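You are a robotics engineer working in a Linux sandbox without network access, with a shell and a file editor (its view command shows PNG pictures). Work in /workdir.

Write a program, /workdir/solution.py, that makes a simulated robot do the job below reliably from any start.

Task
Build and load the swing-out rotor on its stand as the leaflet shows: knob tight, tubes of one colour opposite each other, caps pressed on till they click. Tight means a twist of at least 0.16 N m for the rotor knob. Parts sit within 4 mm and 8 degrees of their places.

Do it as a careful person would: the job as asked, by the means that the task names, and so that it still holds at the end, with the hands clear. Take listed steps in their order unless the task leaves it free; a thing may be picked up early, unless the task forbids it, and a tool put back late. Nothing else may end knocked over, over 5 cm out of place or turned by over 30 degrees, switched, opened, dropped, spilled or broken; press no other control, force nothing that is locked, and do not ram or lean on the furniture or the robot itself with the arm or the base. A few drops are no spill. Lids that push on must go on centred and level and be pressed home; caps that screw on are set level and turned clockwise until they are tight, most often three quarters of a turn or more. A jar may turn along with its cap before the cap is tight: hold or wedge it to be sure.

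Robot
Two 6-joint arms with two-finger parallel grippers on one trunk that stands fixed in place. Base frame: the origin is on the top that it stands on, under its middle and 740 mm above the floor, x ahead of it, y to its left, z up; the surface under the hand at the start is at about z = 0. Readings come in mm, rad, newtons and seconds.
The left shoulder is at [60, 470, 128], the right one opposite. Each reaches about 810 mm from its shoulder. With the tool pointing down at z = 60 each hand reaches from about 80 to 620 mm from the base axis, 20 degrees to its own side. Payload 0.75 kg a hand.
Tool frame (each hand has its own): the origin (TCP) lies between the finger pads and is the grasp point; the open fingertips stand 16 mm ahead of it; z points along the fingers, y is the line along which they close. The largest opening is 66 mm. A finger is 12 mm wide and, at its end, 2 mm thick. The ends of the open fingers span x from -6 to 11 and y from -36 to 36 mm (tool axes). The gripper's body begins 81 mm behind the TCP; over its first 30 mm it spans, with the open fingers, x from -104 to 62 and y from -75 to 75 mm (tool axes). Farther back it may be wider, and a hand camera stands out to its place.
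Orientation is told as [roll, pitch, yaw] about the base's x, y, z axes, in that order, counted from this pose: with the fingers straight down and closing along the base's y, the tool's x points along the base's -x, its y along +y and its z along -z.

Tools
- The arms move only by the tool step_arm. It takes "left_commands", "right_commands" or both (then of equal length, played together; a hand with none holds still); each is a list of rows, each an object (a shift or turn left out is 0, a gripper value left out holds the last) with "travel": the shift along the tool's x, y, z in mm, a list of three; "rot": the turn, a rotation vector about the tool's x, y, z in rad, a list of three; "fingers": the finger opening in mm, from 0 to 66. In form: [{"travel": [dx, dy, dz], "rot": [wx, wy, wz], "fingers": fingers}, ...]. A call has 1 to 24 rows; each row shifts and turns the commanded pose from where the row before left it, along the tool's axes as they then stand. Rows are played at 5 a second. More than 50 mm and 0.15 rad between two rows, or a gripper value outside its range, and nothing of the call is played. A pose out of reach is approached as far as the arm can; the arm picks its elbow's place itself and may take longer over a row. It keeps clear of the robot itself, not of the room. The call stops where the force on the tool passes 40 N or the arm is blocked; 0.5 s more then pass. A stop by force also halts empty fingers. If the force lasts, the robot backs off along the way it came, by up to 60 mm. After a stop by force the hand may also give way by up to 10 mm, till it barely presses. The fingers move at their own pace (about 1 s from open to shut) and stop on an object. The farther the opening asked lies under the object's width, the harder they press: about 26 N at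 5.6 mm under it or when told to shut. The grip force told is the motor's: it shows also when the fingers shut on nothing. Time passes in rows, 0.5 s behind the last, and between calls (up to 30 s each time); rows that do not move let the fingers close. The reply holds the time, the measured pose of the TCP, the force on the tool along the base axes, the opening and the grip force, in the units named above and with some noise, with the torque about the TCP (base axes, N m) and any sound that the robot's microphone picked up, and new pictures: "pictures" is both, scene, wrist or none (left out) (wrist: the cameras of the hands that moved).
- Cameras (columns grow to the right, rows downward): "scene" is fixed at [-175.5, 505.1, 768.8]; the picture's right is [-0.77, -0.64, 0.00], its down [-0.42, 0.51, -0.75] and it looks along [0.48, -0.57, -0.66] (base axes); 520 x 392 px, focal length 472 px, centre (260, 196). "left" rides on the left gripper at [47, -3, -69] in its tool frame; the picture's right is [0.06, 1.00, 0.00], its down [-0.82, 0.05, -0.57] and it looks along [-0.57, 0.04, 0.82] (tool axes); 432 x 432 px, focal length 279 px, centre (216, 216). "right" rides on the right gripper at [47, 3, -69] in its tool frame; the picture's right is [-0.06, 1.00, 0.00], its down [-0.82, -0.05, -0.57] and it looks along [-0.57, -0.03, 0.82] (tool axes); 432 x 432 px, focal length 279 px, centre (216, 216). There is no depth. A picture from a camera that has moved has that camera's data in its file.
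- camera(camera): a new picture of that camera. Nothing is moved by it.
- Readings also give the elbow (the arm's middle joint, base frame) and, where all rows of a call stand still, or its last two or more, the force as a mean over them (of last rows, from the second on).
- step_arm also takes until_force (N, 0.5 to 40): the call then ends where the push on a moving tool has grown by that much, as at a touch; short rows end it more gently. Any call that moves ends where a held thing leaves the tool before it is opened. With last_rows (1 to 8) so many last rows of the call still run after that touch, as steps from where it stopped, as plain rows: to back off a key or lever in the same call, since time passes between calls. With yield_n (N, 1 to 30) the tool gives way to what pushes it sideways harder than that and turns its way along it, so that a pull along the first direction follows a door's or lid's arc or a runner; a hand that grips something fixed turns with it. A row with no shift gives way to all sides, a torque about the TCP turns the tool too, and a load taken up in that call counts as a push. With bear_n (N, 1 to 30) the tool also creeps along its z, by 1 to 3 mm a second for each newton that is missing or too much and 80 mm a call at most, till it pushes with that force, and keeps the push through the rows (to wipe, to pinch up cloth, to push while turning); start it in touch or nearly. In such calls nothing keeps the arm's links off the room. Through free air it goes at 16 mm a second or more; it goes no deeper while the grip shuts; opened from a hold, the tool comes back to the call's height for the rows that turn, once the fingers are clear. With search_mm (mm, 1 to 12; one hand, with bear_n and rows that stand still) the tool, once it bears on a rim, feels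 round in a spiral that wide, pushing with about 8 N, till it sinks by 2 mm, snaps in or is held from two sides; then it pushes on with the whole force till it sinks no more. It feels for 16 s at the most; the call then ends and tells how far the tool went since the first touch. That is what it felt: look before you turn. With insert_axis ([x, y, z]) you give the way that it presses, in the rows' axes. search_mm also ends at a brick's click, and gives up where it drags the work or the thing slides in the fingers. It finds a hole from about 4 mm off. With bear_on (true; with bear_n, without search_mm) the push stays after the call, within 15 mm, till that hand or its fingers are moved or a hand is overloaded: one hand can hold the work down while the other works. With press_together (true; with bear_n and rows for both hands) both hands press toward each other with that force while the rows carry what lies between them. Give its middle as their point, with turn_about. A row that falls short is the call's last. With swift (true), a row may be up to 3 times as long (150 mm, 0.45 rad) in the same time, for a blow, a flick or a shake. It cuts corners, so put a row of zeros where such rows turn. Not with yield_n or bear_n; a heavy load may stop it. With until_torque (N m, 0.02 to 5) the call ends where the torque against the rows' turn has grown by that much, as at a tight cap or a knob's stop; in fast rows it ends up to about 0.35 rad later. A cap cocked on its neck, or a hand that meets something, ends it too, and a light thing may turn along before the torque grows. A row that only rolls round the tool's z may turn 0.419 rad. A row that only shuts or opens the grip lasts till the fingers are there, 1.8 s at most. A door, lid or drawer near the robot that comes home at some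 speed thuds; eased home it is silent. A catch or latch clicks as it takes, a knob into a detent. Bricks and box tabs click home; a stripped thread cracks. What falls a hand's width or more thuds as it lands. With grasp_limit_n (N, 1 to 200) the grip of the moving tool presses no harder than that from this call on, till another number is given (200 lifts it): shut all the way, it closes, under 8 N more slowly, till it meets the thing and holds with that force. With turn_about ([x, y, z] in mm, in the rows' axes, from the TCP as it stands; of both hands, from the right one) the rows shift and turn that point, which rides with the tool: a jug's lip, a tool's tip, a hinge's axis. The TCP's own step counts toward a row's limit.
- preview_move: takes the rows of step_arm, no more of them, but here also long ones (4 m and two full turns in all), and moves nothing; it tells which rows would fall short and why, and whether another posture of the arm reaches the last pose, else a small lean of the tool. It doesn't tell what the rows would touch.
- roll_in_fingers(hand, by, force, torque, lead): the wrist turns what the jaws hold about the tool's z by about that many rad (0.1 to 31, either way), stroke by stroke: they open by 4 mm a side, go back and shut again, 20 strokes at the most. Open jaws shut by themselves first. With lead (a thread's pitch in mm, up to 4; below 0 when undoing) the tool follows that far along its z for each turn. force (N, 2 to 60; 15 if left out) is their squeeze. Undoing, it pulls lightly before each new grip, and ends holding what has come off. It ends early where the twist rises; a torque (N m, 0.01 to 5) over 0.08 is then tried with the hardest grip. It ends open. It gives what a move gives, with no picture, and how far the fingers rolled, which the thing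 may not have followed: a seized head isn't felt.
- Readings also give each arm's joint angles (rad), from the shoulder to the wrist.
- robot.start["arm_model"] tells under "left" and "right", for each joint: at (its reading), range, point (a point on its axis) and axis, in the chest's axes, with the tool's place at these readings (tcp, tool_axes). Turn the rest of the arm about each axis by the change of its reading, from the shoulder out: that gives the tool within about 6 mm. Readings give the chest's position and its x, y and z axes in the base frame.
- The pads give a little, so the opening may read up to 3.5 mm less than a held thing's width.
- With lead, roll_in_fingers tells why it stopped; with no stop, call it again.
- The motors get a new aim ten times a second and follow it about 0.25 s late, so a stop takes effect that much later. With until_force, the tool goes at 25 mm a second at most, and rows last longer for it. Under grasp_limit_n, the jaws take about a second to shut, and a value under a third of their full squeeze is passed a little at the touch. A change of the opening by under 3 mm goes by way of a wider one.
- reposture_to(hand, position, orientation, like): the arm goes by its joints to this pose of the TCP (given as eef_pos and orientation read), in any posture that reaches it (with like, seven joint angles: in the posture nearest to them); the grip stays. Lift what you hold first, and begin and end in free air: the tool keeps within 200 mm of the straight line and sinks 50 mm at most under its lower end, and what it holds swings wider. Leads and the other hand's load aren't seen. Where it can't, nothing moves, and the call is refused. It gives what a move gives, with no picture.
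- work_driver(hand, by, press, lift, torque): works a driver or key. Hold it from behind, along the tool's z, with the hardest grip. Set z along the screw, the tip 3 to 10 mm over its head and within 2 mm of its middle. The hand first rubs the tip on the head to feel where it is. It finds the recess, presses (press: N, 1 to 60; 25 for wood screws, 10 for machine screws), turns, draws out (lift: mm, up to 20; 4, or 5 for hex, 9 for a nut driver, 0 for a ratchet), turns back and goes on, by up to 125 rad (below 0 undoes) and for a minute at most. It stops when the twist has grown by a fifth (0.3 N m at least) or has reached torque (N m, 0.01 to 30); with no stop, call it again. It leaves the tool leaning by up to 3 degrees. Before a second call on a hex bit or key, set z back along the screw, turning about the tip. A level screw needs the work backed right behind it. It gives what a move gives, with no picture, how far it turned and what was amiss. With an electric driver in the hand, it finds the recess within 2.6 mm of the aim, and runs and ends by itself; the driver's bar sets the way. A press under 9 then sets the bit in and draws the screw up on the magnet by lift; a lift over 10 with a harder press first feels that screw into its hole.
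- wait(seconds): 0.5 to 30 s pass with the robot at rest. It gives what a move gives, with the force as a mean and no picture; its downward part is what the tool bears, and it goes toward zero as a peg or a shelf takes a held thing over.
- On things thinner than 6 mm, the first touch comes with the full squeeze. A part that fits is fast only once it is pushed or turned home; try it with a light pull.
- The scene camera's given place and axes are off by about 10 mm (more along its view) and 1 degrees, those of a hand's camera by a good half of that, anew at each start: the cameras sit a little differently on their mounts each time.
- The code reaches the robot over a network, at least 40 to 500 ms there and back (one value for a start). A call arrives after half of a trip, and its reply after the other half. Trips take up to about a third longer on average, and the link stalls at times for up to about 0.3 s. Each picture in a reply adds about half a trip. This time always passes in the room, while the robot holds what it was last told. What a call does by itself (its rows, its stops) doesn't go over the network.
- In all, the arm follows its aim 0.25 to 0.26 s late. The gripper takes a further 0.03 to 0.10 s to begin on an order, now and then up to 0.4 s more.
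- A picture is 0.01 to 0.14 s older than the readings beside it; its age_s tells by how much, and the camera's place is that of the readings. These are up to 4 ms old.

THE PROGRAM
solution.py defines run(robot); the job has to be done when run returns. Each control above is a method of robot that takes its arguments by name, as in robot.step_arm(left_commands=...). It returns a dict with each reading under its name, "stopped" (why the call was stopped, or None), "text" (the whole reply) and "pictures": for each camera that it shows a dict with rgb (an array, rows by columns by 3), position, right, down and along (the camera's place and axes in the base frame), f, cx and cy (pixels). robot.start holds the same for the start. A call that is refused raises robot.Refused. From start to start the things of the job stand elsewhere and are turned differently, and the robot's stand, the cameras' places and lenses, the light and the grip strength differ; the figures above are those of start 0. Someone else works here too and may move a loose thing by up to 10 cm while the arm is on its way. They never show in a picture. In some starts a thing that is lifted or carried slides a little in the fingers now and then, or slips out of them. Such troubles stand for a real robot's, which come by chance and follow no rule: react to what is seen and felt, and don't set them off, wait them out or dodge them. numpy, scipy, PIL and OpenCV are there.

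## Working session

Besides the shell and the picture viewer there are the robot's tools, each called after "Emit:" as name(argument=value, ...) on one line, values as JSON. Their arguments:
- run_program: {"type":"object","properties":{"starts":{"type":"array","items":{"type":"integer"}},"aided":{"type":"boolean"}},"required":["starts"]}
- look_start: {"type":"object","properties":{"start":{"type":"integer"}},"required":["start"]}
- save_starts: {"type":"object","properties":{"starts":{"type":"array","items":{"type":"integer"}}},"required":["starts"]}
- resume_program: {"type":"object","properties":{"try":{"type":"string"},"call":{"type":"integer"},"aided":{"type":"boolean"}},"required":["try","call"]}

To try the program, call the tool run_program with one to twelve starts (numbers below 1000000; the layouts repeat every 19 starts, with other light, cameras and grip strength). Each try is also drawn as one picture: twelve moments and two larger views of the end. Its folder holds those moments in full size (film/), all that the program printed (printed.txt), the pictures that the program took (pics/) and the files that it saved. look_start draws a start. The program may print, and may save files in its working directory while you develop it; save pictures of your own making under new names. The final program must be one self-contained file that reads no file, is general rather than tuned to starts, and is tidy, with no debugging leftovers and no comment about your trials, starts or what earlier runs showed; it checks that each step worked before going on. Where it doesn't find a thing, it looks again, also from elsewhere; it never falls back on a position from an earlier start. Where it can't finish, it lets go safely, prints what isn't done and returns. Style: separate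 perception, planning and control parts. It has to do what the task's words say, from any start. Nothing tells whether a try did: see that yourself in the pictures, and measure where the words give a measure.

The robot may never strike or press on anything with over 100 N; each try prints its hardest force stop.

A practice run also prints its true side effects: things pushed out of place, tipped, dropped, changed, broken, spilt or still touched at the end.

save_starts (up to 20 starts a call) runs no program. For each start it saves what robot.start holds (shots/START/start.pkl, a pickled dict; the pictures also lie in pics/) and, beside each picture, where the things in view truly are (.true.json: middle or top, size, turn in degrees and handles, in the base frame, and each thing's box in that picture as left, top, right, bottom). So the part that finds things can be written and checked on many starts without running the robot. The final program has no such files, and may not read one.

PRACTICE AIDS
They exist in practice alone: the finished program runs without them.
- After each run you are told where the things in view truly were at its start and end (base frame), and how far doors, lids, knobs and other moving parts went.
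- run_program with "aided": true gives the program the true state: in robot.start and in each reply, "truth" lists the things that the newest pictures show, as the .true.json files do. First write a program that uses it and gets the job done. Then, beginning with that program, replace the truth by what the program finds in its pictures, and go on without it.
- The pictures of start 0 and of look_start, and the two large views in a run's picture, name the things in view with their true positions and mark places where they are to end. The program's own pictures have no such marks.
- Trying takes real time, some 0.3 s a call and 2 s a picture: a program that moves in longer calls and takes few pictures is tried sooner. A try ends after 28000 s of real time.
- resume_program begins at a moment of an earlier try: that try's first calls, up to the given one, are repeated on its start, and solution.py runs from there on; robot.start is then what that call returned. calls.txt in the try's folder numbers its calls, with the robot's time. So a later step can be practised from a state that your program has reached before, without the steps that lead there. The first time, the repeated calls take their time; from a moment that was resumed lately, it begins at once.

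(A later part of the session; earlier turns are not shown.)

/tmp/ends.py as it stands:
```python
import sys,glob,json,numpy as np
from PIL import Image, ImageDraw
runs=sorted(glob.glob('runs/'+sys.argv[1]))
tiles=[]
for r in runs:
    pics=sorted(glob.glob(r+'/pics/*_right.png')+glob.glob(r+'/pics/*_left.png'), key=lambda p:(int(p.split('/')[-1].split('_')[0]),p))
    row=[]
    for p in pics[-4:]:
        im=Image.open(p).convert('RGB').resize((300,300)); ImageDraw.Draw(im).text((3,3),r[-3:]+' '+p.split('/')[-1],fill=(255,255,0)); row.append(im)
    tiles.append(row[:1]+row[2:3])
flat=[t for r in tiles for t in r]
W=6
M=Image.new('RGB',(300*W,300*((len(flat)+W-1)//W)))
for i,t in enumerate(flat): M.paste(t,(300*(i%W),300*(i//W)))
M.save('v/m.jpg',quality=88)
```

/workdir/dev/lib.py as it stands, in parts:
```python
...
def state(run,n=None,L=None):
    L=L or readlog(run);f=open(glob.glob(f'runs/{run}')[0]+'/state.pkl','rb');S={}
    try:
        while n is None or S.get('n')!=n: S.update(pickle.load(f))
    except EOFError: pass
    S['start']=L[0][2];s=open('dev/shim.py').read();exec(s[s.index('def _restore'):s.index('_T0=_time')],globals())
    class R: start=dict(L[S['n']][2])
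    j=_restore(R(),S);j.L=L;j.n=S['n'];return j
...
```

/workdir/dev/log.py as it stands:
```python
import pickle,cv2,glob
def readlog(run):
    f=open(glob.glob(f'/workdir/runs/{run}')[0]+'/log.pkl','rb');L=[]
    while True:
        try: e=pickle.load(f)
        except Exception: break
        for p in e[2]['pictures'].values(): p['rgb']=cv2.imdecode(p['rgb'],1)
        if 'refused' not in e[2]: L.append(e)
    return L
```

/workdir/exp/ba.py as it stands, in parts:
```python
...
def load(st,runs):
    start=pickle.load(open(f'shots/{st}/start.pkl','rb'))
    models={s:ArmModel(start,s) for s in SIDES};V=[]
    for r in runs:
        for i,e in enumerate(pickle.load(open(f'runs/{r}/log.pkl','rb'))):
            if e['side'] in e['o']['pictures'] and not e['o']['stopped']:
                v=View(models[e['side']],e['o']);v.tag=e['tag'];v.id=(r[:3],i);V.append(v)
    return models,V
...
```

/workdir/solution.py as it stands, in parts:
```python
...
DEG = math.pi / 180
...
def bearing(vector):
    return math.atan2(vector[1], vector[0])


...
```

```bash
cd /workdir && cat dev/lib.py | head -120; cat dev/shim.py | head -80; grep -n "#dbg" src/*.py | cut -c1-220
```

```text
import sys,glob,pickle,time,os
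os.chdir('/workdir');sys.path[:0]=['dev','.','exp']
from log import readlog;from mont import mont
for f in sorted(glob.glob('src/*.py')): exec(compile(open(f).read(),f,'exec'))
np.set_printoptions(suppress=True,linewidth=200,precision=2)
def survey(st,cal=True):
    L=readlog(f'00[78]_start{st}');start=L[0][2]
    M={s:ArmModel(start,s) for s in SIDES}
    V=[View(M[s],e[2]) for e in L[1:] for s in e[2]['pictures']]
    T={}
    for e in L:
        for t in e[2].get('truth') or []: T[(t['name'],tuple(t['centre']))]=t
    f=f'exp/c{st}.pkl';P=None
    if cal and os.path.exists(f):
        E,J,P=pickle.load(open(f,'rb'))
        for s in SIDES:M[s].set_errors(E[s])
        for v,j in zip(V,J):v.jitter=j;v.place()
    elif cal:
        lm=Landmarks(V);calibrate(list(M.values()),V,[lm],(20,10,5,3,2,1,1,.7,.5,.5,.5));P=lm.sure_points();pickle.dump(({s:M[s].errors for s in SIDES},[v.jitter for v in V],P),open(f,'wb'))
    for m in M.values(): learn_table_colour(m,V)
    return M,V,P,list(T.values())
NAME={'rotor':ROTOR,'brass collar':COLLAR,'rotor knob':KNOB,'rotor bucket':BUCKET,'tube adapter':ADAPTER,'red sample tube':TUBES[1],'blue sample tube':TUBES[0],'bucket cap':CAP}
def true_parts(T): return [Part(NAME[t['name']],shift(*t['centre'][:2],t['foot_top_z'][0])@turn('z',t['yaw']*DEG)) for t in T if t['tilt']<10]
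def crop(v,parts,others=(),c=None,half=None,size=240,gam=.7,rot=False):
    p=parts[0];uv,d=v.project(p.middle if c is None else np.array(c,float));h=(half or p.size*1.15)*v.focal/d;k=size/2/h
    A=np.array([[k,0,size/2-k*uv[0]],[0,k,size/2-k*uv[1]]])
    im=cv2.warpAffine(v.rgb,A,(size,size),flags=cv2.INTER_CUBIC);im=(255*(im/255.)**gam).astype(np.uint8)
    for p,col in zip(parts,[(255,0,0),(0,255,0),(255,0,255),(0,255,255)]*9):
        for q in visible_outline(p.shape,p.pose,v,in_the_way(p,others,v))[1]: cv2.circle(im,tuple(np.round((A@np.r_[q,1])*16).astype(int).tolist()),12,col,-1,cv2.LINE_AA,4)
    return im[::-1,::-1].copy()
def full(v,parts,others=(),k=1.5,gam=.7):
    im=cv2.resize(v.rgb,None,fx=k,fy=k,interpolation=cv2.INTER_CUBIC);im=(255*(im/255.)**gam).astype(np.uint8)
    for p,col in zip(parts,[(255,0,0),(0,255,0),(255,0,255),(0,255,255)]*9):
        for q in visible_outline(p.shape,p.pose,v,in_the_way(p,others,v))[1]: cv2.circle(im,tuple(np.round(((q+.5)*k-.5)*16).astype(int).tolist()),12,col,-1,cv2.LINE_AA,4)
    return im[::-1,::-1].copy()
def show(ims,cols,f='v/m.jpg'): mont(ims,f,cols,1)
SH={s.name:s for s in (STAND,ROTOR,COLLAR,KNOB,BUCKET,ADAPTER,CAP,RACK,LEAFLET,WALL,TRUNK)+TUBES}
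class Fake:
    def __init__(s,st): s.start=pickle.load(open(f'shots/{st}/start.pkl','rb'))
def world(st):
    E,J,K=pickle.load(open(f'exp/k{st}.pkl','rb'));r=Fake(st);A=[Arm(r,s) for s in SIDES]
    for a in A: a.model.set_errors(E[a.side])
    return A,[Part(SH[n],p) for n,p in K]+[Part(TRUNK,np.eye(4))]
U6=np.array([1,1,1,1/DEG,1/DEG,1/DEG])
def note(*a): print(*a)
def snap(*a): pass
def state(run,n=None,L=None):
    L=L or readlog(run);f=open(glob.glob(f'runs/{run}')[0]+'/state.pkl','rb');S={}
    try:
        while n is None or S.get('n')!=n: S.update(pickle.load(f))
    except EOFError: pass
    S['start']=L[0][2];s=open('dev/shim.py').read();exec(s[s.index('def _restore'):s.index('_T0=_time')],globals())
    class R: start=dict(L[S['n']][2])
    j=_restore(R(),S);j.L=L;j.n=S['n'];return j
def views_at(j,*calls): return [View(a.model,j.L[c][2]) for c in calls for a in j.arms if a.side in j.L[c][2]['pictures']]
import re
def events(run,what,kind='held'):
    """(call, k) of each such note while a part matching `what` is handled"""
    cur='';out=[];k=0
    for l in open(f'runs/{run}/printed.txt'):
        m=re.match(r'\[(\d+) \d+s\] +(\S+) (.*)',l)
        if not m: continue
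        if m.group(2)=='TAKE': cur=m.group(3);k=0
        elif m.group(2)==kind and re.match(what,cur): out.append((int(m.group(1)),k));k+=1
    return out
def hitcrop(v,p,others,size=380,c=None,half=None):
    uv,d=v.project(p.middle if c is None else np.array(c,float));h=min((half or p.size*1.15)*v.focal/d,216);uv=np.clip(uv,h,432-h);k=size/2/h
    A=np.array([[k,0,size/2-k*uv[0]],[0,k,size/2-k*uv[1]]]);im=cv2.warpAffine(v.rgb,A,(size,size),flags=cv2.INTER_CUBIC);im=(255*(im/255.)**.7).astype(np.uint8)
    pts,px,nr=visible_outline(p.shape,p.pose,v,in_the_way(p,others,v))
    if len(pts):
        sc=v.focal/np.median(norm(pts-v.eye));o,cl=edge_offsets(v,px,nr,1.5+.5*sc);g=cl*np.exp(-(o/(.9+.3*sc))**2)
        for q,w in zip(px,g): cv2.circle(im,tuple(np.round((A@np.r_[q,1])*16).astype(int).tolist()),22,(0,255,0) if w>.6 else (255,255,0) if w>.3 else (255,0,255),-1,cv2.LINE_AA,4)
    return im[::-1,::-1].copy()
def views_between(j,lo,hi):
    V=[]
    for e in j.L[lo:hi+1]:
        if e[2]['pictures']:
            for a in j.arms: a._read(e[2])
            for a in j.arms:
                if a.side in e[2]['pictures']: v=View(a.model,e[2]);v.screens=[j.planner.partner(a).balls];V.append(v)
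    return V
def plog(k=0.3): print(*[str(e).replace('np.float64','') for e in LOG if e[7]>k],sep='\n');LOG.clear()
def pic_views(run,M,lo,hi):
    """views from the pics of a run that has no log"""
    import json
    V=[]
    for f in sorted(glob.glob(f'runs/{run}/pics/*t.json'),key=lambda f:int(os.path.basename(f).split('_')[0])):
        n,side=os.path.basename(f)[:-5].split('_');n=int(n)
        if lo<=n<=hi:
            c=json.load(open(f));m=M[side];c['rgb']=cv2.imread(f[:-4]+'png')[...,::-1]
            ax=Rotation.from_matrix(np.column_stack([c['right'],c['down'],c['along']])).as_matrix()
            tool=make_pose(ax,c['position'])@inverse(m.told_mount);q=m.readings.chain.solve(tool);r=m.readings.posture_request(q)
            v=View(m,{'pictures':{side:c},side+'_joint angles':r['like'],side+'_eef_pos':r['position'],side+'_orientation':r['orientation'],side+'_gripper_width':66.});v.n=n;V.append(v)
    return V
def relearn(run):
    """a job with the calibration and first stock of a run that has no log"""
    st=int(run.split('start')[1]);j=Job(Fake(st));M={a.side:a.model for a in j.arms};f=f'exp/r{run}.pkl';SH['next workplace']=NEXT_WORKPLACE
    if not os.path.exists(f):
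        j.scene.learn(pic_views(run,M,1,102)[:35])
        pickle.dump(([(a.model.errors,a.model.table_colour) for a in j.arms],[(p.shape.name,p.pose) for p in j.scene.things],j.scene.floor),open(f,'wb'))
    E,T,j.scene.floor=pickle.load(open(f,'rb'))
    for a,(e,c) in zip(j.arms,E): a.model.set_errors(e);a.model.table_colour=c
    j.scene.things[:]=[Part(SH[n],p) for n,p in T];j.scene.stand=j.scene.all_of(STAND)[0]
    return j,M


# ---- development shim ----
import pickle as _pk, time as _time, traceback as _tb, zlib as _z
class _Rec:
    def __init__(s,r):
        s._r=r;s.start=r.start;s.Refused=r.Refused;s.f=open('log.pkl','wb');s.n=0;s._dump('start',{},r.start)
    def _dump(s,name,kw,o):
        o=dict(o);P={}
        for k,p in (o.get('pictures') or {}).items():
            p=dict(p);p['rgb']=cv2.imencode('.webp',np.ascontiguousarray(p['rgb']),[cv2.IMWRITE_WEBP_QUALITY,101])[1];P[k]=p
        o['pictures']=P;_pk.dump((name,kw,o),s.f);s.f.flush()
    def __getattr__(s,name):
        def call(**kw):
            _checkpoint(s.n)
            try: o=getattr(s._r,name)(**kw)
            except s.Refused as e:
                print('  !! refused',name,e);raise
            s.n+=1;s._dump(name,kw,o);s.last=o
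            ex=[l[:260] for l in o['text'].split('\n') if not l.startswith(('left_','right_','clock','chest','left joints','right joints','hardest','stops so'))]
            if ex: print('  !!',s.n,name,ex)
            return o
        return call
def note(*a):
    print(f'[{_REC.n} {_time.time()-_T0:.0f}s]',*[' '.join(f'{y:.1f}' for y in x.ravel()).join('()') if isinstance(x,np.ndarray) else f'{x:.2f}' if isinstance(x,float) else str(x).replace('np.float64','') for x in a])
U6=np.array([1,1,1,1/DEG,1/DEG,1/DEG])
def snap(tag,views,shape,pose,others,size=256):
    if not views: return
    p=Part(shape,pose);R=[];others=[o for o in others if o.shape is not shape or norm(o.middle-p.middle)>15]
    for v in views:
        uv,d=v.project(p.middle);h=min(max(p.size*1.2,45)*v.focal/max(d,20),216);uv=np.clip(uv,h,432-h);k=size/2/h
        A=np.array([[k,0,size/2-k*uv[0]],[0,k,size/2-k*uv[1]]])
        im=cv2.warpAffine(v.rgb,A,(size,size),flags=cv2.INTER_CUBIC);im=(255*(im/255.)**.7).astype(np.uint8)
        for q in visible_outline(shape,pose,v,in_the_way(p,others,v))[1]: cv2.circle(im,tuple(np.round((A@np.r_[q,1])*16).astype(int).tolist()),12,(255,0,255),-1,cv2.LINE_AA,4)
        im=im[::-1,::-1,::-1].copy();cv2.putText(im,f'{_REC.n} {tag}',(2,size-4),0,.45,(0,255,255),1,cv2.LINE_AA);R.append(im)
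    cv2.imwrite(f's{_REC.n:04}_{tag}_{shape.name[:3]}.jpg',np.vstack(R))
_JOB=None;_CK=open('state.pkl','wb');_floor=[None]
_init=Job.__init__
def _init2(s,r):
    global _JOB
    _init(s,r);_JOB=s
Job.__init__=_init2
def _checkpoint(n):
    j=_JOB
    if j is None or j.scene.stand is None: return
    ix=lambda p:j.scene.things.index(p) if p in j.scene.things else None
    S=dict(n=n,things=[(p.shape.name,p.pose,ix(p.seat),{k:v for k,v in vars(p).items() if k not in('shape','pose','seat')}) for p in j.scene.things],
      arms=[dict(errors=a.model.errors,told=a.model.told_mount,colour=a.model.table_colour,terms=a.lags.terms,doubt=a.lags.doubt,load=ix(a.load),v={k:getattr(a,k) for k in('way','hold','first_hold','command','command_known','relabel')}) for a in j.arms])
    if _floor[0] is not j.scene.floor: _floor[0]=j.scene.floor;S['floor']=j.scene.floor.astype(np.int16)
    _pk.dump(S,_CK);_CK.flush()
def _restore(robot,S):
    robot.n=S['n']
    robot.start.setdefault('arm_model',S['start']['arm_model'])
    st=robot.start;robot.start=S['start'];j=Job(robot);robot.start=st
    SH={s.name:s for s in list(globals().values())+list(TUBES) if isinstance(s,Shape)}
    SH["neighbour's patch"]=Shape('np',1,3000,80,[Block((-1000,440,0),(1000,1000,80))],[],'grey',[],opaque=False)
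    j.scene.things[:]=[Part(SH[t[0]],t[1]) for t in S['things']]
    for p,t in zip(j.scene.things,S['things']): p.seat=None if t[2] is None else j.scene.things[t[2]];vars(p).update(t[3])
    j.scene.stand=j.scene.all_of(STAND)[0];j.scene.floor=S['floor']*1.
    for a,d in zip(j.arms,S['arms']):
        a.model.set_errors(d['errors']);a.model.table_colour=d['colour'];a.lags.terms=d['terms'];a.lags.doubt=d['doubt'];a.load=None if d['load'] is None else j.scene.things[d['load']];vars(a).update(d['v']);a._read(st)
    return j
_T0=_time.time()
Job.MOST_TROUBLES=6
np.set_printoptions(suppress=True,linewidth=200)
_run=run
def run(robot):
    global _REC
    _REC=_Rec(robot)
    try: _run(_REC)
    except BaseException as e: print('CRASH',' < '.join(f'{f.name}:{f.lineno}' for f in _tb.extract_tb(e.__traceback__)[::-1]),repr(e))
    print('real',round(_time.time()-_T0),'cpu',round(_time.process_time()),'MB',__import__('resource').getrusage(0).ru_maxrss//1024)
    print(' '*2600)
src/45_search.py:5:LOG, FLIPS = [], []  #dbg
src/45_search.py:206:        FLIPS.append((shape.name, merit(fit) - merit(rival)))  #dbg
src/45_search.py:321:        s = sightings[-1]; LOG.append((shape.name, posture, *s.part.middle.round().astype(int).tolist(), round(scores[index], 2), round(s.merit, 2), round(s.support, 2), round(lean(s.part.pose) / DEG
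src/48_scene.py:121:                    note('gone', part.shape.name, part.middle, fit.support, fit.evidence)  #dbg
src/48_scene.py:240:        note('  seat', part.shape.name, difference(fit.pose, part.pose) * U6, fit.support, fit.evidence)  #dbg
src/48_scene.py:252:        note(' SETTLE', part.shape.name, Part(part.shape, fit.pose).top - part.top, lean(fit.pose) / DEG, fit.support, fit.evidence); snap('done', views[:2], part.shape, fit.pose, others)  #dbg
src/50_planning.py:243:        note('  route', part.shape.name, totals.min(), totals.argmin()); self.totals, self.legs, self.stops = totals, legs, places  #dbg
src/60_control.py:170:        if self.lags.surprise(*state) > 7: note('SURPRISE', self.side, self.lags.surprise(*state), self.command_fresh, bool(self.load))  #dbg
src/65_skills.py:56:            note('no way; parking the other arm')  #dbg
src/65_skills.py:127:            note('NB lined up badly', (inverse(tool) @ arm.tool)[:3, 3])  #dbg
src/65_skills.py:136:        note(' refit', difference(fit.pose, part.pose) * U6, fit.support, fit.evidence); snap('take', views, part.shape, fit.pose, self.scene.things)  #dbg
src/65_skills.py:137:        note(' others', [(p.shape.name, round(f.support, 2), f.evidence) for p in self.scene.loose() for f in [self.scene.fit_loose(p, views)] if f.support < .5 and f.evidence > 15])  #dbg
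src/65_skills.py:150:        note('NB TUG', part.shape.name, part.middle, arm.side, (way.tools[1] - way.tools[0])[:3, 3], way.cost)  #dbg
src/65_skills.py:164:        note('TAKE', part.shape.name, part.middle, 'lean', round(lean(part.pose) / DEG), arm.side, 'tilt', round(math.acos(-way.grasp[2, 2]) / DEG), 'cost', way.cost, 'to', way.goal[:3, 3])  #dbg
src/65_skills.py:174:        note(' at grasp', difference(arm.tool, tool) * U6)  #dbg
src/65_skills.py:178:        note(' closed', arm.opening, arm.reply[arm.side + '_finger_force'], difference(arm.tool, tool) * U6)  #dbg
src/65_skills.py:206:        note('  held', difference(inverse(arm.tool) @ fit.pose, arm.hold) * U6, round(fit.support, 2), fit.evidence, arm.opening); snap('held', views, part.shape, fit.pose, self.scene.things)  #dbg
src/65_skills.py:216:        note('  moved', round(pose[2, 3], 1), difference(arm.load.pose, pose) * U6, 'F', arm.reply[arm.side + '_force'])  #dbg
src/65_skills.py:249:        note(' PUT', difference(fit.pose, way.goal) * U6, fit.support)  #dbg
src/65_skills.py:284:            note(' BLOCKED')  #dbg
src/65_skills.py:295:            note(' step', arm.twist, friction)  #dbg
src/65_skills.py:304:                note('stroke', arm.twist, arm.load.foot - self.scene.stand.foot)  #dbg
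src/65_skills.py:319:                note(' press', force, arm.load.foot - arm.load.seat.foot, arm.reply[arm.side + '_force'])  #dbg
src/65_skills.py:326:        note(' skew', skew / DEG)  #dbg
src/65_skills.py:366:                note('TROUBLE in hand' if way.arm.load else 'TROUBLE', __import__('sys').exc_info()[1])  #dbg
src/70_job.py:38:            note('missing', [s.name for s in scene.missing()], [(h.part.shape.name, *h.part.middle.round().astype(int).tolist(), round(lean(h.part.pose) / DEG), round(h.support, 2), round(h.merit, 2)) fo
src/70_job.py:47:        note('STOCK', [(p.shape.name, *p.middle.round().astype(int).tolist(), round(lean(p.pose) / DEG)) for p in scene.loose()])  #dbg
src/70_job.py:58:        note('SKEW', np.array([scene.skew(cap) / DEG for cap in scene.mounted(CAP)]))  #dbg
src/70_job.py:115:        print('CRASH',' < '.join(f'{f.name}:{f.lineno}' for f in __import__('traceback').extract_tb(error.__traceback__)[::-1]))  #dbg
```

```bash
cd /workdir && tail -60 runs/031_start142/printed.txt | cut -c1-220
```

```text
[631 1951s]   moved 115.00 (-0.7 0.8 0.4 0.1 0.1 0.1) F [1.2, -0.1, 2.1]
[632 1953s]   moved 111.00 (-0.7 -0.5 0.3 0.1 0.1 0.1) F [0.6, 1.7, 2.3]
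  !! 633 step_arm ['heard: snap']
[633 1955s]   moved 101.00 (0.4 -0.5 2.4 0.2 -0.2 0.0) F [0.1, 1.0, 5.4]
[635 1960s]   held (-0.5 -0.3 1.0 0.3 -0.1 -0.0) 0.74 117 41.60
[636 1964s]  skew -0.75
[641 1969s]   seat rotor (0.0 0.1 -0.1 -0.0 0.0 -0.1) 0.73 242
[641 1969s]   seat bucket (1.5 4.4 -0.0 0.0 -0.0 -0.0) 0.55 70
[641 1969s]  SETTLE cap (-0.1 -1.1 0.9) 2.08 0.43 135
[647 1979s]   seat rotor (-0.1 0.2 -0.1 0.0 0.0 -0.0) 0.68 361
[647 1979s]   seat bucket (-1.5 -3.8 -0.0 0.0 0.0 -0.4) 0.49 168
[647 1979s]  SETTLE cap (-1.7 -1.7 -0.1) 1.26 0.47 205
[647 1980s] TAKE cap (416.7 -538.4 26.9) lean 0 right tilt 0 cost 1.14 to (328.9 -142.0 101.7)
[651 1984s]  refit (0.2 -0.7 -0.1 -0.0 -0.0 0.0) 0.68 66
[651 1984s]  others []
[654 1987s]  at grasp (0.5 -0.2 0.2 0.0 0.1 0.2)
[655 1988s]  closed 41.40 33.10 (0.3 -0.0 -0.7 0.0 -0.0 0.2)
[660 1998s]   held (0.6 -0.2 -1.4 0.1 0.4 -0.0) 0.69 113 41.40
[660 1998s]   seat rotor (-0.2 -0.0 0.1 0.0 0.0 -0.1) 0.65 238
[660 1998s]   seat bucket (-0.2 -0.0 0.0 0.0 -0.0 -0.2) 0.62 103
[661 2000s]   moved 158.90 (-0.2 1.1 0.5 0.2 -0.3 -0.3) F [0.6, -0.5, 2.4]
[662 2002s]   moved 115.90 (-0.6 0.7 0.6 0.1 -0.2 -0.0) F [0.4, 1.4, 1.2]
[663 2003s]   moved 111.90 (-1.4 -0.6 -1.3 -0.4 0.2 0.0) F [-1.9, -1.1, 0.2]
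[664 2005s]   moved 101.90 (0.3 0.2 2.1 -0.2 -0.0 0.0) F [0.6, 1.2, 5.1]
  !! 665 step_arm ['heard: snap']
[666 2010s]   held (-0.2 0.3 -0.0 -0.5 -0.3 -0.0) 0.72 110 41.40
[667 2013s]  skew -1.08
[668 2015s]   moved 102.80 (-0.2 1.0 0.4 0.3 -0.2 0.1) F [4.1, 6.9, 1.4]
[673 2018s]   seat rotor (-0.0 0.2 0.1 0.0 0.0 0.2) 0.68 258
[673 2019s]   seat bucket (2.0 -1.6 -0.0 0.0 -0.0 -0.0) 0.47 95
[673 2019s]  SETTLE cap (-0.3 0.7 1.5) 0.62 0.68 138
[681 2027s]   seat rotor (0.0 -0.2 0.0 0.0 0.0 -0.0) 0.67 647
[681 2028s]  SETTLE bucket (-0.8 -0.0 -0.4) 1.61 0.53 173
[681 2028s]   seat rotor (0.0 -0.0 0.0 0.0 0.0 0.0) 0.68 646
[681 2029s]  SETTLE bucket (-0.1 -0.0 -0.9) 0.75 0.50 183
[681 2029s]   seat rotor (0.0 -0.0 0.0 0.0 0.0 0.0) 0.68 646
[681 2030s]  SETTLE bucket (-0.5 -0.4 -1.1) 0.38 0.54 194
[681 2030s]   seat rotor (0.0 -0.0 0.0 0.0 0.0 0.0) 0.68 646
[681 2031s]  SETTLE bucket (-0.6 -0.2 -1.3) 1.08 0.51 268
[681 2031s]   seat stand (0.0 0.1 0.1 0.0 0.0 0.0) 0.73 103
[681 2032s]  SETTLE rotor (0.3 -0.2 0.6) 0.33 0.68 642
[681 2032s]   seat rotor (-0.0 -0.1 -0.0 0.0 0.0 0.0) 0.68 645
[681 2032s]   seat collar (0.4 -0.3 0.1 -0.0 -0.0 0.0) 0.75 76
[681 2033s]  SETTLE knob (-0.1 0.4 -0.3) 1.05 0.73 199
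[681 2033s]   seat rotor (-0.0 -0.0 -0.0 0.0 0.0 0.0) 0.68 642
[681 2034s]   seat bucket (-1.3 -4.0 -0.1 0.0 -0.0 0.1) 0.54 191
[681 2034s]  SETTLE cap (-0.1 -0.5 1.3) 0.45 0.62 253
[681 2035s]   seat rotor (-0.0 0.0 -0.0 0.0 0.0 -0.0) 0.68 642
[681 2035s]   seat bucket (-0.0 -0.1 0.1 0.0 -0.0 0.0) 0.51 282
[681 2035s]  SETTLE cap (-0.2 -0.1 0.7) 0.33 0.73 255
[681 2036s]   seat rotor (-0.0 0.0 -0.0 0.0 0.0 -0.0) 0.68 642
[681 2036s]   seat bucket (-0.0 -1.5 -0.1 0.0 -0.0 -0.1) 0.50 181
[681 2037s]  SETTLE cap (0.1 0.0 0.5) 0.54 0.68 248
[681 2037s]   seat rotor (-0.0 -0.0 -0.0 0.0 0.0 -0.0) 0.68 642
[681 2037s]   seat bucket (1.4 -3.7 0.0 0.0 0.0 -0.1) 0.53 144
[681 2038s]  SETTLE cap (0.0 0.7 0.6) 0.47 0.73 247
[681 2038s] SKEW (-0.8 -0.6 0.6 0.3)
The rotor is built and loaded.
real 2042 cpu 339 MB 466
                                                                                                                                                                                                                            
```

```bash
cd /workdir && cat > dev/yawbias.py <<'E'
exec(open('/workdir/dev/lib.py').read())
w=lambda a:(a+45)%90-45
for d in sorted(sum([glob.glob('runs/'+p) for p in sys.argv[1:]],[])):
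    f=open(d+'/state.pkl','rb');S=[]
    try:
        while True:S.append(pickle.load(f)['things'])
    except EOFError:pass
    g=lambda T,n:[t[1] for t in T if t[0]==n]
    st0=g(S[0],'stand')[0];st=g(S[-1],'stand')[0];ro=g(S[-1],'rotor')[0]
    f=open(d+'/log.pkl','rb');Y=[];T=None
    while True:
        try:e=pickle.load(f)
        except Exception:break
        t=e[2].get('truth')
        if t and e[2]['pictures']:
            if len(t)>=15:T=t
            for x in t:
                if x['name']=='rotor' and x['centre'][2]==95:
                    y=int(w(x['yaw']))
                    if not Y or Y[-1]!=y:Y.append(y)
    c=np.array([x for x in T if x['name']=='rotor'][0]['centre'])
    tb=[w(bearing(np.array(x['centre'])-c)/DEG) for x in T if x['name'] in('rotor bucket','tube adapter')]
    eb=[w(bearing(p[:3,3]-st[:3,3])/DEG) for p in g(S[-1],'cap')]
    print(d[-12:],'stand yaw0 %.1f end %.1f'%(w(bearing(st0[:,0])/DEG),w(bearing(st[:,0])/DEG)),'rotor est %.1f'%w(bearing(ro[:,0])/DEG),'caps est %.1f true %.1f'%(np.mean(eb),np.mean(tb)),'pos err',(st[:2,3]-c[:2]).round(1),'true yaws',' '.join(map(str,Y[:25])))
E
OMP_NUM_THREADS=1 python3 dev/yawbias.py '030*' '031*'; grep -n "^STAND\b\|^STAND =" -A12 solution.py; grep -n "^ROTOR =" -A14 solution.py; grep -n "def refit_mounted" -A32 solution.py; grep -n "def find_stand" -A40 solution.py
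```

```text
030_start121 stand yaw0 -0.3 end -0.2 rotor est -0.2 caps est 0.0 true 0.4 pos err [-8.5  0.2] true yaws 0 -2 -3 0 2 3 0
030_start125 stand yaw0 0.1 end 0.2 rotor est 0.3 caps est 0.6 true -0.2 pos err [-3.5  3.1] true yaws -1 0 2 1 2 0 -1 -2 -1 0
030_start127 stand yaw0 0.2 end 0.2 rotor est 0.5 caps est 0.8 true 1.0 pos err [ 0.2 -0.7] true yaws 0 1
030_start131 stand yaw0 0.4 end 0.5 rotor est 0.8 caps est 1.3 true 1.3 pos err [ 3.  -1.1] true yaws 1 0 2 1 4 2 1
030_start132 stand yaw0 0.1 end 0.2 rotor est 0.5 caps est 0.9 true 1.0 pos err [0.9 1.5] true yaws 1 -2 -1 0 1
030_start133 stand yaw0 1.0 end 0.6 rotor est 0.6 caps est 0.6 true 0.6 pos err [3.6 0.2] true yaws 1 0 2 0 1
030_start134 stand yaw0 0.2 end 0.6 rotor est 0.8 caps est 1.0 true 0.9 pos err [-3.5  1.6] true yaws 0 -1 -2 1 2 0 1
030_start135 stand yaw0 0.3 end 0.4 rotor est 0.7 caps est 0.2 true -0.0 pos err [-3.3  0.8] true yaws 0 -1 0 1 2 1
030_start136 stand yaw0 -0.0 end 0.2 rotor est 0.4 caps est 0.8 true 1.3 pos err [-1.3 -3. ] true yaws 1 -1 -3 1 -4 -1 1
030_start137 stand yaw0 -0.3 end -0.4 rotor est -1.5 caps est -0.8 true -0.6 pos err [-0.1 -2.5] true yaws 0 -1 -3 -2 -1
031_start138 stand yaw0 0.4 end 0.4 rotor est 0.5 caps est 0.5 true 0.8 pos err [ 0.1 -1.1] true yaws 0 1 3 -1 0 1 -1 1 2 0
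031_start139 stand yaw0 -0.2 end -0.1 rotor est 0.5 caps est 0.1 true 0.3 pos err [ 1.  -0.2] true yaws 0 2 3 4 3 1 -2 -3 1
031_start140 stand yaw0 -0.1 end -0.1 rotor est -0.1 caps est -0.2 true -0.2 pos err [-8.2  0.1] true yaws 0 1 0
031_start141 stand yaw0 0.5 end 0.4 rotor est -0.2 caps est 0.4 true -0.1 pos err [2.2 2.1] true yaws 0 1 0 -1 0
031_start142 stand yaw0 1.4 end 1.3 rotor est 1.1 caps est 1.2 true 1.4 pos err [ 3.  -1.6] true yaws 1 2 3 1 -1 1
031_start143 stand yaw0 0.4 end 0.5 rotor est 0.6 caps est 0.7 true 0.6 pos err [-2.5  0.6] true yaws 0 -1 0 1 0
031_start144 stand yaw0 0.6 end 0.8 rotor est 2.3 caps est 1.6 true 0.8 pos err [-3.6  3.7] true yaws -1 -4 -1 0 1
031_start145 stand yaw0 1.0 end 1.1 rotor est 1.4 caps est 1.0 true 0.5 pos err [2.3 4.8] true yaws 0 1 0 1 0 1
031_start146 stand yaw0 0.6 end 0.5 rotor est 1.1 caps est 0.6 true 0.9 pos err [ 0.3 -0.3] true yaws 0 1
031_start147 stand yaw0 0.3 end 0.2 rotor est 0.5 caps est 0.4 true 0.5 pos err [-0.   1.7] true yaws 0 1 2 1
381:STAND = Shape("stand", 1, 57.5, 134,
382-              [Drum(57.5, 0, 8), Drum(20, 8, 76.3), Block((-8, -8, 76), (8, 8, 112)), Drum(4.9, 114, 133)],
383-              [ring(57.5, 8, 48), ring(57.5, 0, 48), ring(20, 76.3), ring(4, 134, 10)]
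384-              + [carry_edges(quarter, line((8, 8, 77), (8, 8, 111), 4)) for quarter in QUARTERS],
385-              "black", ring(42, 8, 12)[:, :3], math.pi / 2)
386-ROTOR = rotor_shape()
387-COLLAR = Shape("collar", 1, 16, 12, [Drum(15.9, 0, 12)], [ring(15.9, 12), ring(15.9, 0), ring(6.1, 12, 14)],
388-               "yellow", ring(11, 8, 6)[:, :3])
389-KNOB = Shape("knob", 1, 19, 28, [Drum(18.9, 11.3, 27.2), Drum(13.2, 0.1, 11.3)],
390-             [ring(18.6, 27.2), ring(18.9, 11.3), ring(13.2, 0.1, 20), ring(5.9, 0.3, 8)],
391-             "black", ring(11, 20, 6)[:, :3], slopes=(0, 26.5 * DEG), waist=0.69)
392-BUCKET = Shape("bucket", 4, 19, 90, [Drum(18.85, 0.3, 89.6)] + [Drum(3.4, 19, 28, axis) for axis in PIN_AXES],
393-               [ring(18.85, 89.6), ring(18.85, 0.3), ring(16.4, 89.5, 16)]
386:ROTOR = rotor_shape()
387-COLLAR = Shape("collar", 1, 16, 12, [Drum(15.9, 0, 12)], [ring(15.9, 12), ring(15.9, 0), ring(6.1, 12, 14)],
388-               "yellow", ring(11, 8, 6)[:, :3])
389-KNOB = Shape("knob", 1, 19, 28, [Drum(18.9, 11.3, 27.2), Drum(13.2, 0.1, 11.3)],
390-             [ring(18.6, 27.2), ring(18.9, 11.3), ring(13.2, 0.1, 20), ring(5.9, 0.3, 8)],
391-             "black", ring(11, 20, 6)[:, :3], slopes=(0, 26.5 * DEG), waist=0.69)
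392-BUCKET = Shape("bucket", 4, 19, 90, [Drum(18.85, 0.3, 89.6)] + [Drum(3.4, 19, 28, axis) for axis in PIN_AXES],
393-               [ring(18.85, 89.6), ring(18.85, 0.3), ring(16.4, 89.5, 16)]
394-               + [carry_edges(axis, ring(3.4, 28, 6)) for axis in PIN_AXES],
395-               "dark", line((0, 0, 0), (0, 0, 90), 15)[:, :3], math.pi)
396-ADAPTER = Shape("adapter", 4, 14.8, 99, [Drum(14.7, 0.3, 98.8)], [ring(14.7, 98.8), ring(14.7, 0.3), ring(9, 98.6, 14)],
397-                "yellow", line((0, 0, 0), (0, 0, 99), 16)[:, :3])
398-TUBES = (tube_shape("blue", 60.5), tube_shape("red", 90.5))
399-CAP = Shape("cap", 4, 22, 55, [Drum(21.3, 6.5, 54), Drum(22.3, 0, 6.5)],
400-            [ring(20.6, 54.4), ring(21.6, 6.6), ring(22.3, 0)],
1599:    def refit_mounted(self, part, views):
1600-        """Follows a mounted part, and the parts that carry it, within their play."""
1601-        if part.seat not in (None, self.stand):
1602-            self.refit_mounted(part.seat, views)
1603-        others = self.others(part)
1604-        guess = Part(part.shape, best_variant(part, part.pose @ PLAY.get(part.shape, np.eye(4)[None]), views, others))
1605-        spread = [1, 1, 0.3, 0, 0, 0.02 * (part.shape.period > 0)]
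1606-        fit = fit_part(guess, views, others, spread, shift(*guess.top), 3.0)
1607-        if fit.support > CONVINCING and fit.evidence > 25:
1608-            self.move(part, fit.pose)
1609-
1610-    def sighting_at(self, place, views, others):
1611-        """The best fit of a part in a place, or perched above it."""
1612-        part = Part(place.shape, place.pose)
1613-        raised = best_variant(part, shift(z=np.arange(0, 42, 3)) @ part.pose, views, others)
1614-        spread = [2, 2, 4, 0.03, 0.03, 0.05]
1615-        home, perched = (fit_part(Part(part.shape, guess), views, others, spread, shift(*part.top), 5)
1616-                         for guess in (part.pose, raised))
1617-        fit = perched if perched.support > home.support + 0.1 else home
1618-        return fit
1619-
1620-    def settle_on(self, part, place, views, least_support):
1621-        """Looks for a part at a place. If it is seen, it gets its pose and, if it sits right, its seat."""
1622-        self.refit_mounted(place.seat, views)
1623-        others = self.others(part)
1624-        fit = self.sighting_at(place, views, others)
1625-        if fit.support < least_support or fit.evidence < 15:
1626-            return False
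1627-        if part.shape in TUBES and colour_agreement(Part(part.shape, fit.pose), views, others) < 0.4:
1628-            return False
1629-        if part.shape is ADAPTER and bore_evidence(Part(ADAPTER, fit.pose), views, others) < -3:
1630-            fit.pose = fit.pose @ ADAPTER.end_for_end
1631-        part.seat = place.seat if sits_right(fit.pose, place) and not place.stopover else None
```

```bash
cd /workdir && grep -n "STAND\b" solution.py | cut -c1-160; grep -n "def learn(" -A50 solution.py
```

```text
381:STAND = Shape("stand", 1, 57.5, 134,
468:    ((ROTOR,), STAND, [shift(z=76.3)]),
1168:    if shape not in (BUCKET, STAND) or fit.support < FAINT:
1423:        return wrap(bearing(cap.foot - self.stand.foot) - bearing(self.stand.pose[:, 0]), STAND.period)
1430:            front = wrap(bearing(self.stand.pose[:, 0]), STAND.period)
1431:            quarter = round((bearing(seat.foot - self.stand.foot) - front) / STAND.period)
1463:        stands = search(STAND, "upright", self.spots, views, self.things, 3, level=5)
1472:            standing = self.all_of(STAND, ROTOR, BUCKET, ADAPTER, COLLAR, KNOB)
2454:        return self.look_at(points, 4, 270, 40 * DEG, self.scene.mounted(STAND, *self.scene.KINDS))
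1457:    def learn(self, views):
1458-        """Calibrates the arms and finds the room and the parts in a first round of pictures."""
1459-        landmarks = Landmarks(views)
1460-        calibrate(self.models, views, [landmarks], (20, 10, 5, 3, 2, 1, 1, 0.7, 0.5, 0.5))
1461-        for model in self.models:
1462-            learn_table_colour(model, views)
1463-        stands = search(STAND, "upright", self.spots, views, self.things, 3, level=5)
1464-        if not stands or stands[0].support < CONVINCING:
1465-            raise Trouble("the stand was not found")
1466-        self.stand = stands[0].part
1467-        leaflet = find_leaflet(self.stand, landmarks.sure_points(), views)
1468-        walls = find_walls(leaflet, views)
1469-        self.things += [self.stand, leaflet, *walls, Part(NEXT_WORKPLACE, shift(leaflet.foot[0], self.stand.foot[1]))]
1470-        for shapes, level in ((self.KINDS[:3], 5), (self.KINDS, 0.5)):
1471-            self.find(shapes, views, ["upright"], level)
1472-            standing = self.all_of(STAND, ROTOR, BUCKET, ADAPTER, COLLAR, KNOB)
1473-            calibrate(self.models, views, [landmarks, Outlines(views, standing, self.things)], (3, 2, 1, 0.5, 0.5))
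1474-        leaflet.pose = find_leaflet(self.stand, landmarks.sure_points(), views).pose
1475-        for wall, refound in zip(walls, find_walls(leaflet, views)):
1476-            wall.pose = refound.pose
1477-        self.update(views)
1478-        spots, sights = self.spots[self.spots[:, 0] > 60][::3], [Sight(view, [leaflet]) for view in views]
1479-        self.floor = spots[colour_share(spots[:, None] + ring(25, 0, 6)[:, :3], "table", sights) > 0.45]
1480-
1481-    def update(self, views, examined=()):
1482-        """Forgets the loose parts that are not clearly seen in their places, and looks for all that are missing."""
1483-        doubted = []
1484-        for part in self.loose():
1485-            fit = self.fit_loose(part, views_of(part, views))
1486-            if fit.evidence > 25:
1487-                part.pose = fit.pose
1488-                if fit.support < CERTAIN:
1489-                    self.things.remove(part)
1490-                    if fit.support > CONVINCING - 0.05:
1491-                        doubted.append(part)
1492-        for rotor in self.mounted(ROTOR):
1493-            self.refit_mounted(rotor, views_of(rotor, views))
1494-        self.find_in_places(views)
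1495-        self.find(self.KINDS, views)
1496-        self.admit(doubted)
1497-        self.admit(hint.part for hint in self.hints
1498-                   if hint.support > CONVINCING and any(norm(point - hint.part.middle) < 40 for point in examined))
1499-        self.follow_rack(views)
1500-
1501-    def find_in_places(self, views):
1502-        """Adds the missing parts that have fallen into open places of the assembly."""
1503-        for shape in self.KINDS:
1504-            for place in self.open_places():
1505-                part, place = Part(shape, place.pose), place if place.shape is shape else place.lent_to(shape)
1506-                if place and shape in self.missing() and self.settle_on(part, place, views_of(part, views), CONVINCING):
1507-                    self.things.append(part)
--
2167:    def learn(self, chain, joints, way, lag, travel):
2168-        """One Kalman step for each joint that has moved clearly one way."""
2169-        self.doubt[:, 3, 3] += 0.001**2 + 0.003**2 * min(norm(travel), 1.0)
2170-        for joint, causes in enumerate(self._causes(chain, joints, way)):
2171-            if abs(way[joint]) > 0.99:
2172-                gain = self.doubt[joint] @ causes / (causes @ self.doubt[joint] @ causes + 0.002**2)
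2173-                self.terms[joint] += gain * np.clip(lag[joint] - causes @ self.terms[joint], -0.03, 0.03)
2174-                self.doubt[joint] -= np.outer(gain, causes @ self.doubt[joint])
2175-
2176-    def load_changed(self):
2177-        self.doubt[[1, 2, 4], 3, 3] += 0.006**2
2178-
2179-    def command_renewed(self):
2180-        self.terms[:, 3] = 0
2181-        self.doubt[:, 3, 3] += 0.006**2
2182-
2183-
2184-class Arm:
2185-    """Moves one arm in terms of joint angles and true poses."""
2186-
2187-    ROWS_PER_CALL = 24
2188-    STILL = {"travel": [0.0, 0.0, 0.0]}
2189-    SOFTNESS = np.array([12, 5.5, 4, 12, 8, 20]) * 1e-6  # of the joints, in rad for each N mm
2190-
2191-    def __init__(self, robot, side):
2192-        self.robot, self.side = robot, side
2193-        self.model = ArmModel(robot.start, side)
2194-        self.told = self.model.readings.chain
2195-        self.lags = LagModel()
2196-        self.way = np.zeros(6)  # which way each joint moved last
2197-        self.load = None  # the part in the fingers
2198-        self.hold = np.eye(4)  # its pose in tool axes
2199-        self.first_hold = np.eye(4)  # the same when it was gripped
2200-        self.heard_click = False
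2201-        self._read(robot.start)
2202-        self.command = self.joints.copy()  # the motors' aim
2203-        self.relabel = np.zeros(6)  # how far from that aim the robot counts its rows since a stop
2204-        self.command_known = False
2205-        self.command_fresh = False  # no move has been made since it was given
2206-
2207-    @property
2208-    def tool(self):
2209-        return self.model.chain.tool(self.joints)
2210-
2211-    @property
2212-    def shoulder(self):
2213-        return self.model.chain.shoulder[:3, 3]
2214-
2215-    @property
2216-    def balls(self):
2217-        return arm_balls(self.model.chain, self.joints, self.opening)
```

```bash
cd /workdir && python3 /tmp/ends.py '033_*'
```

```text
(no output)
```

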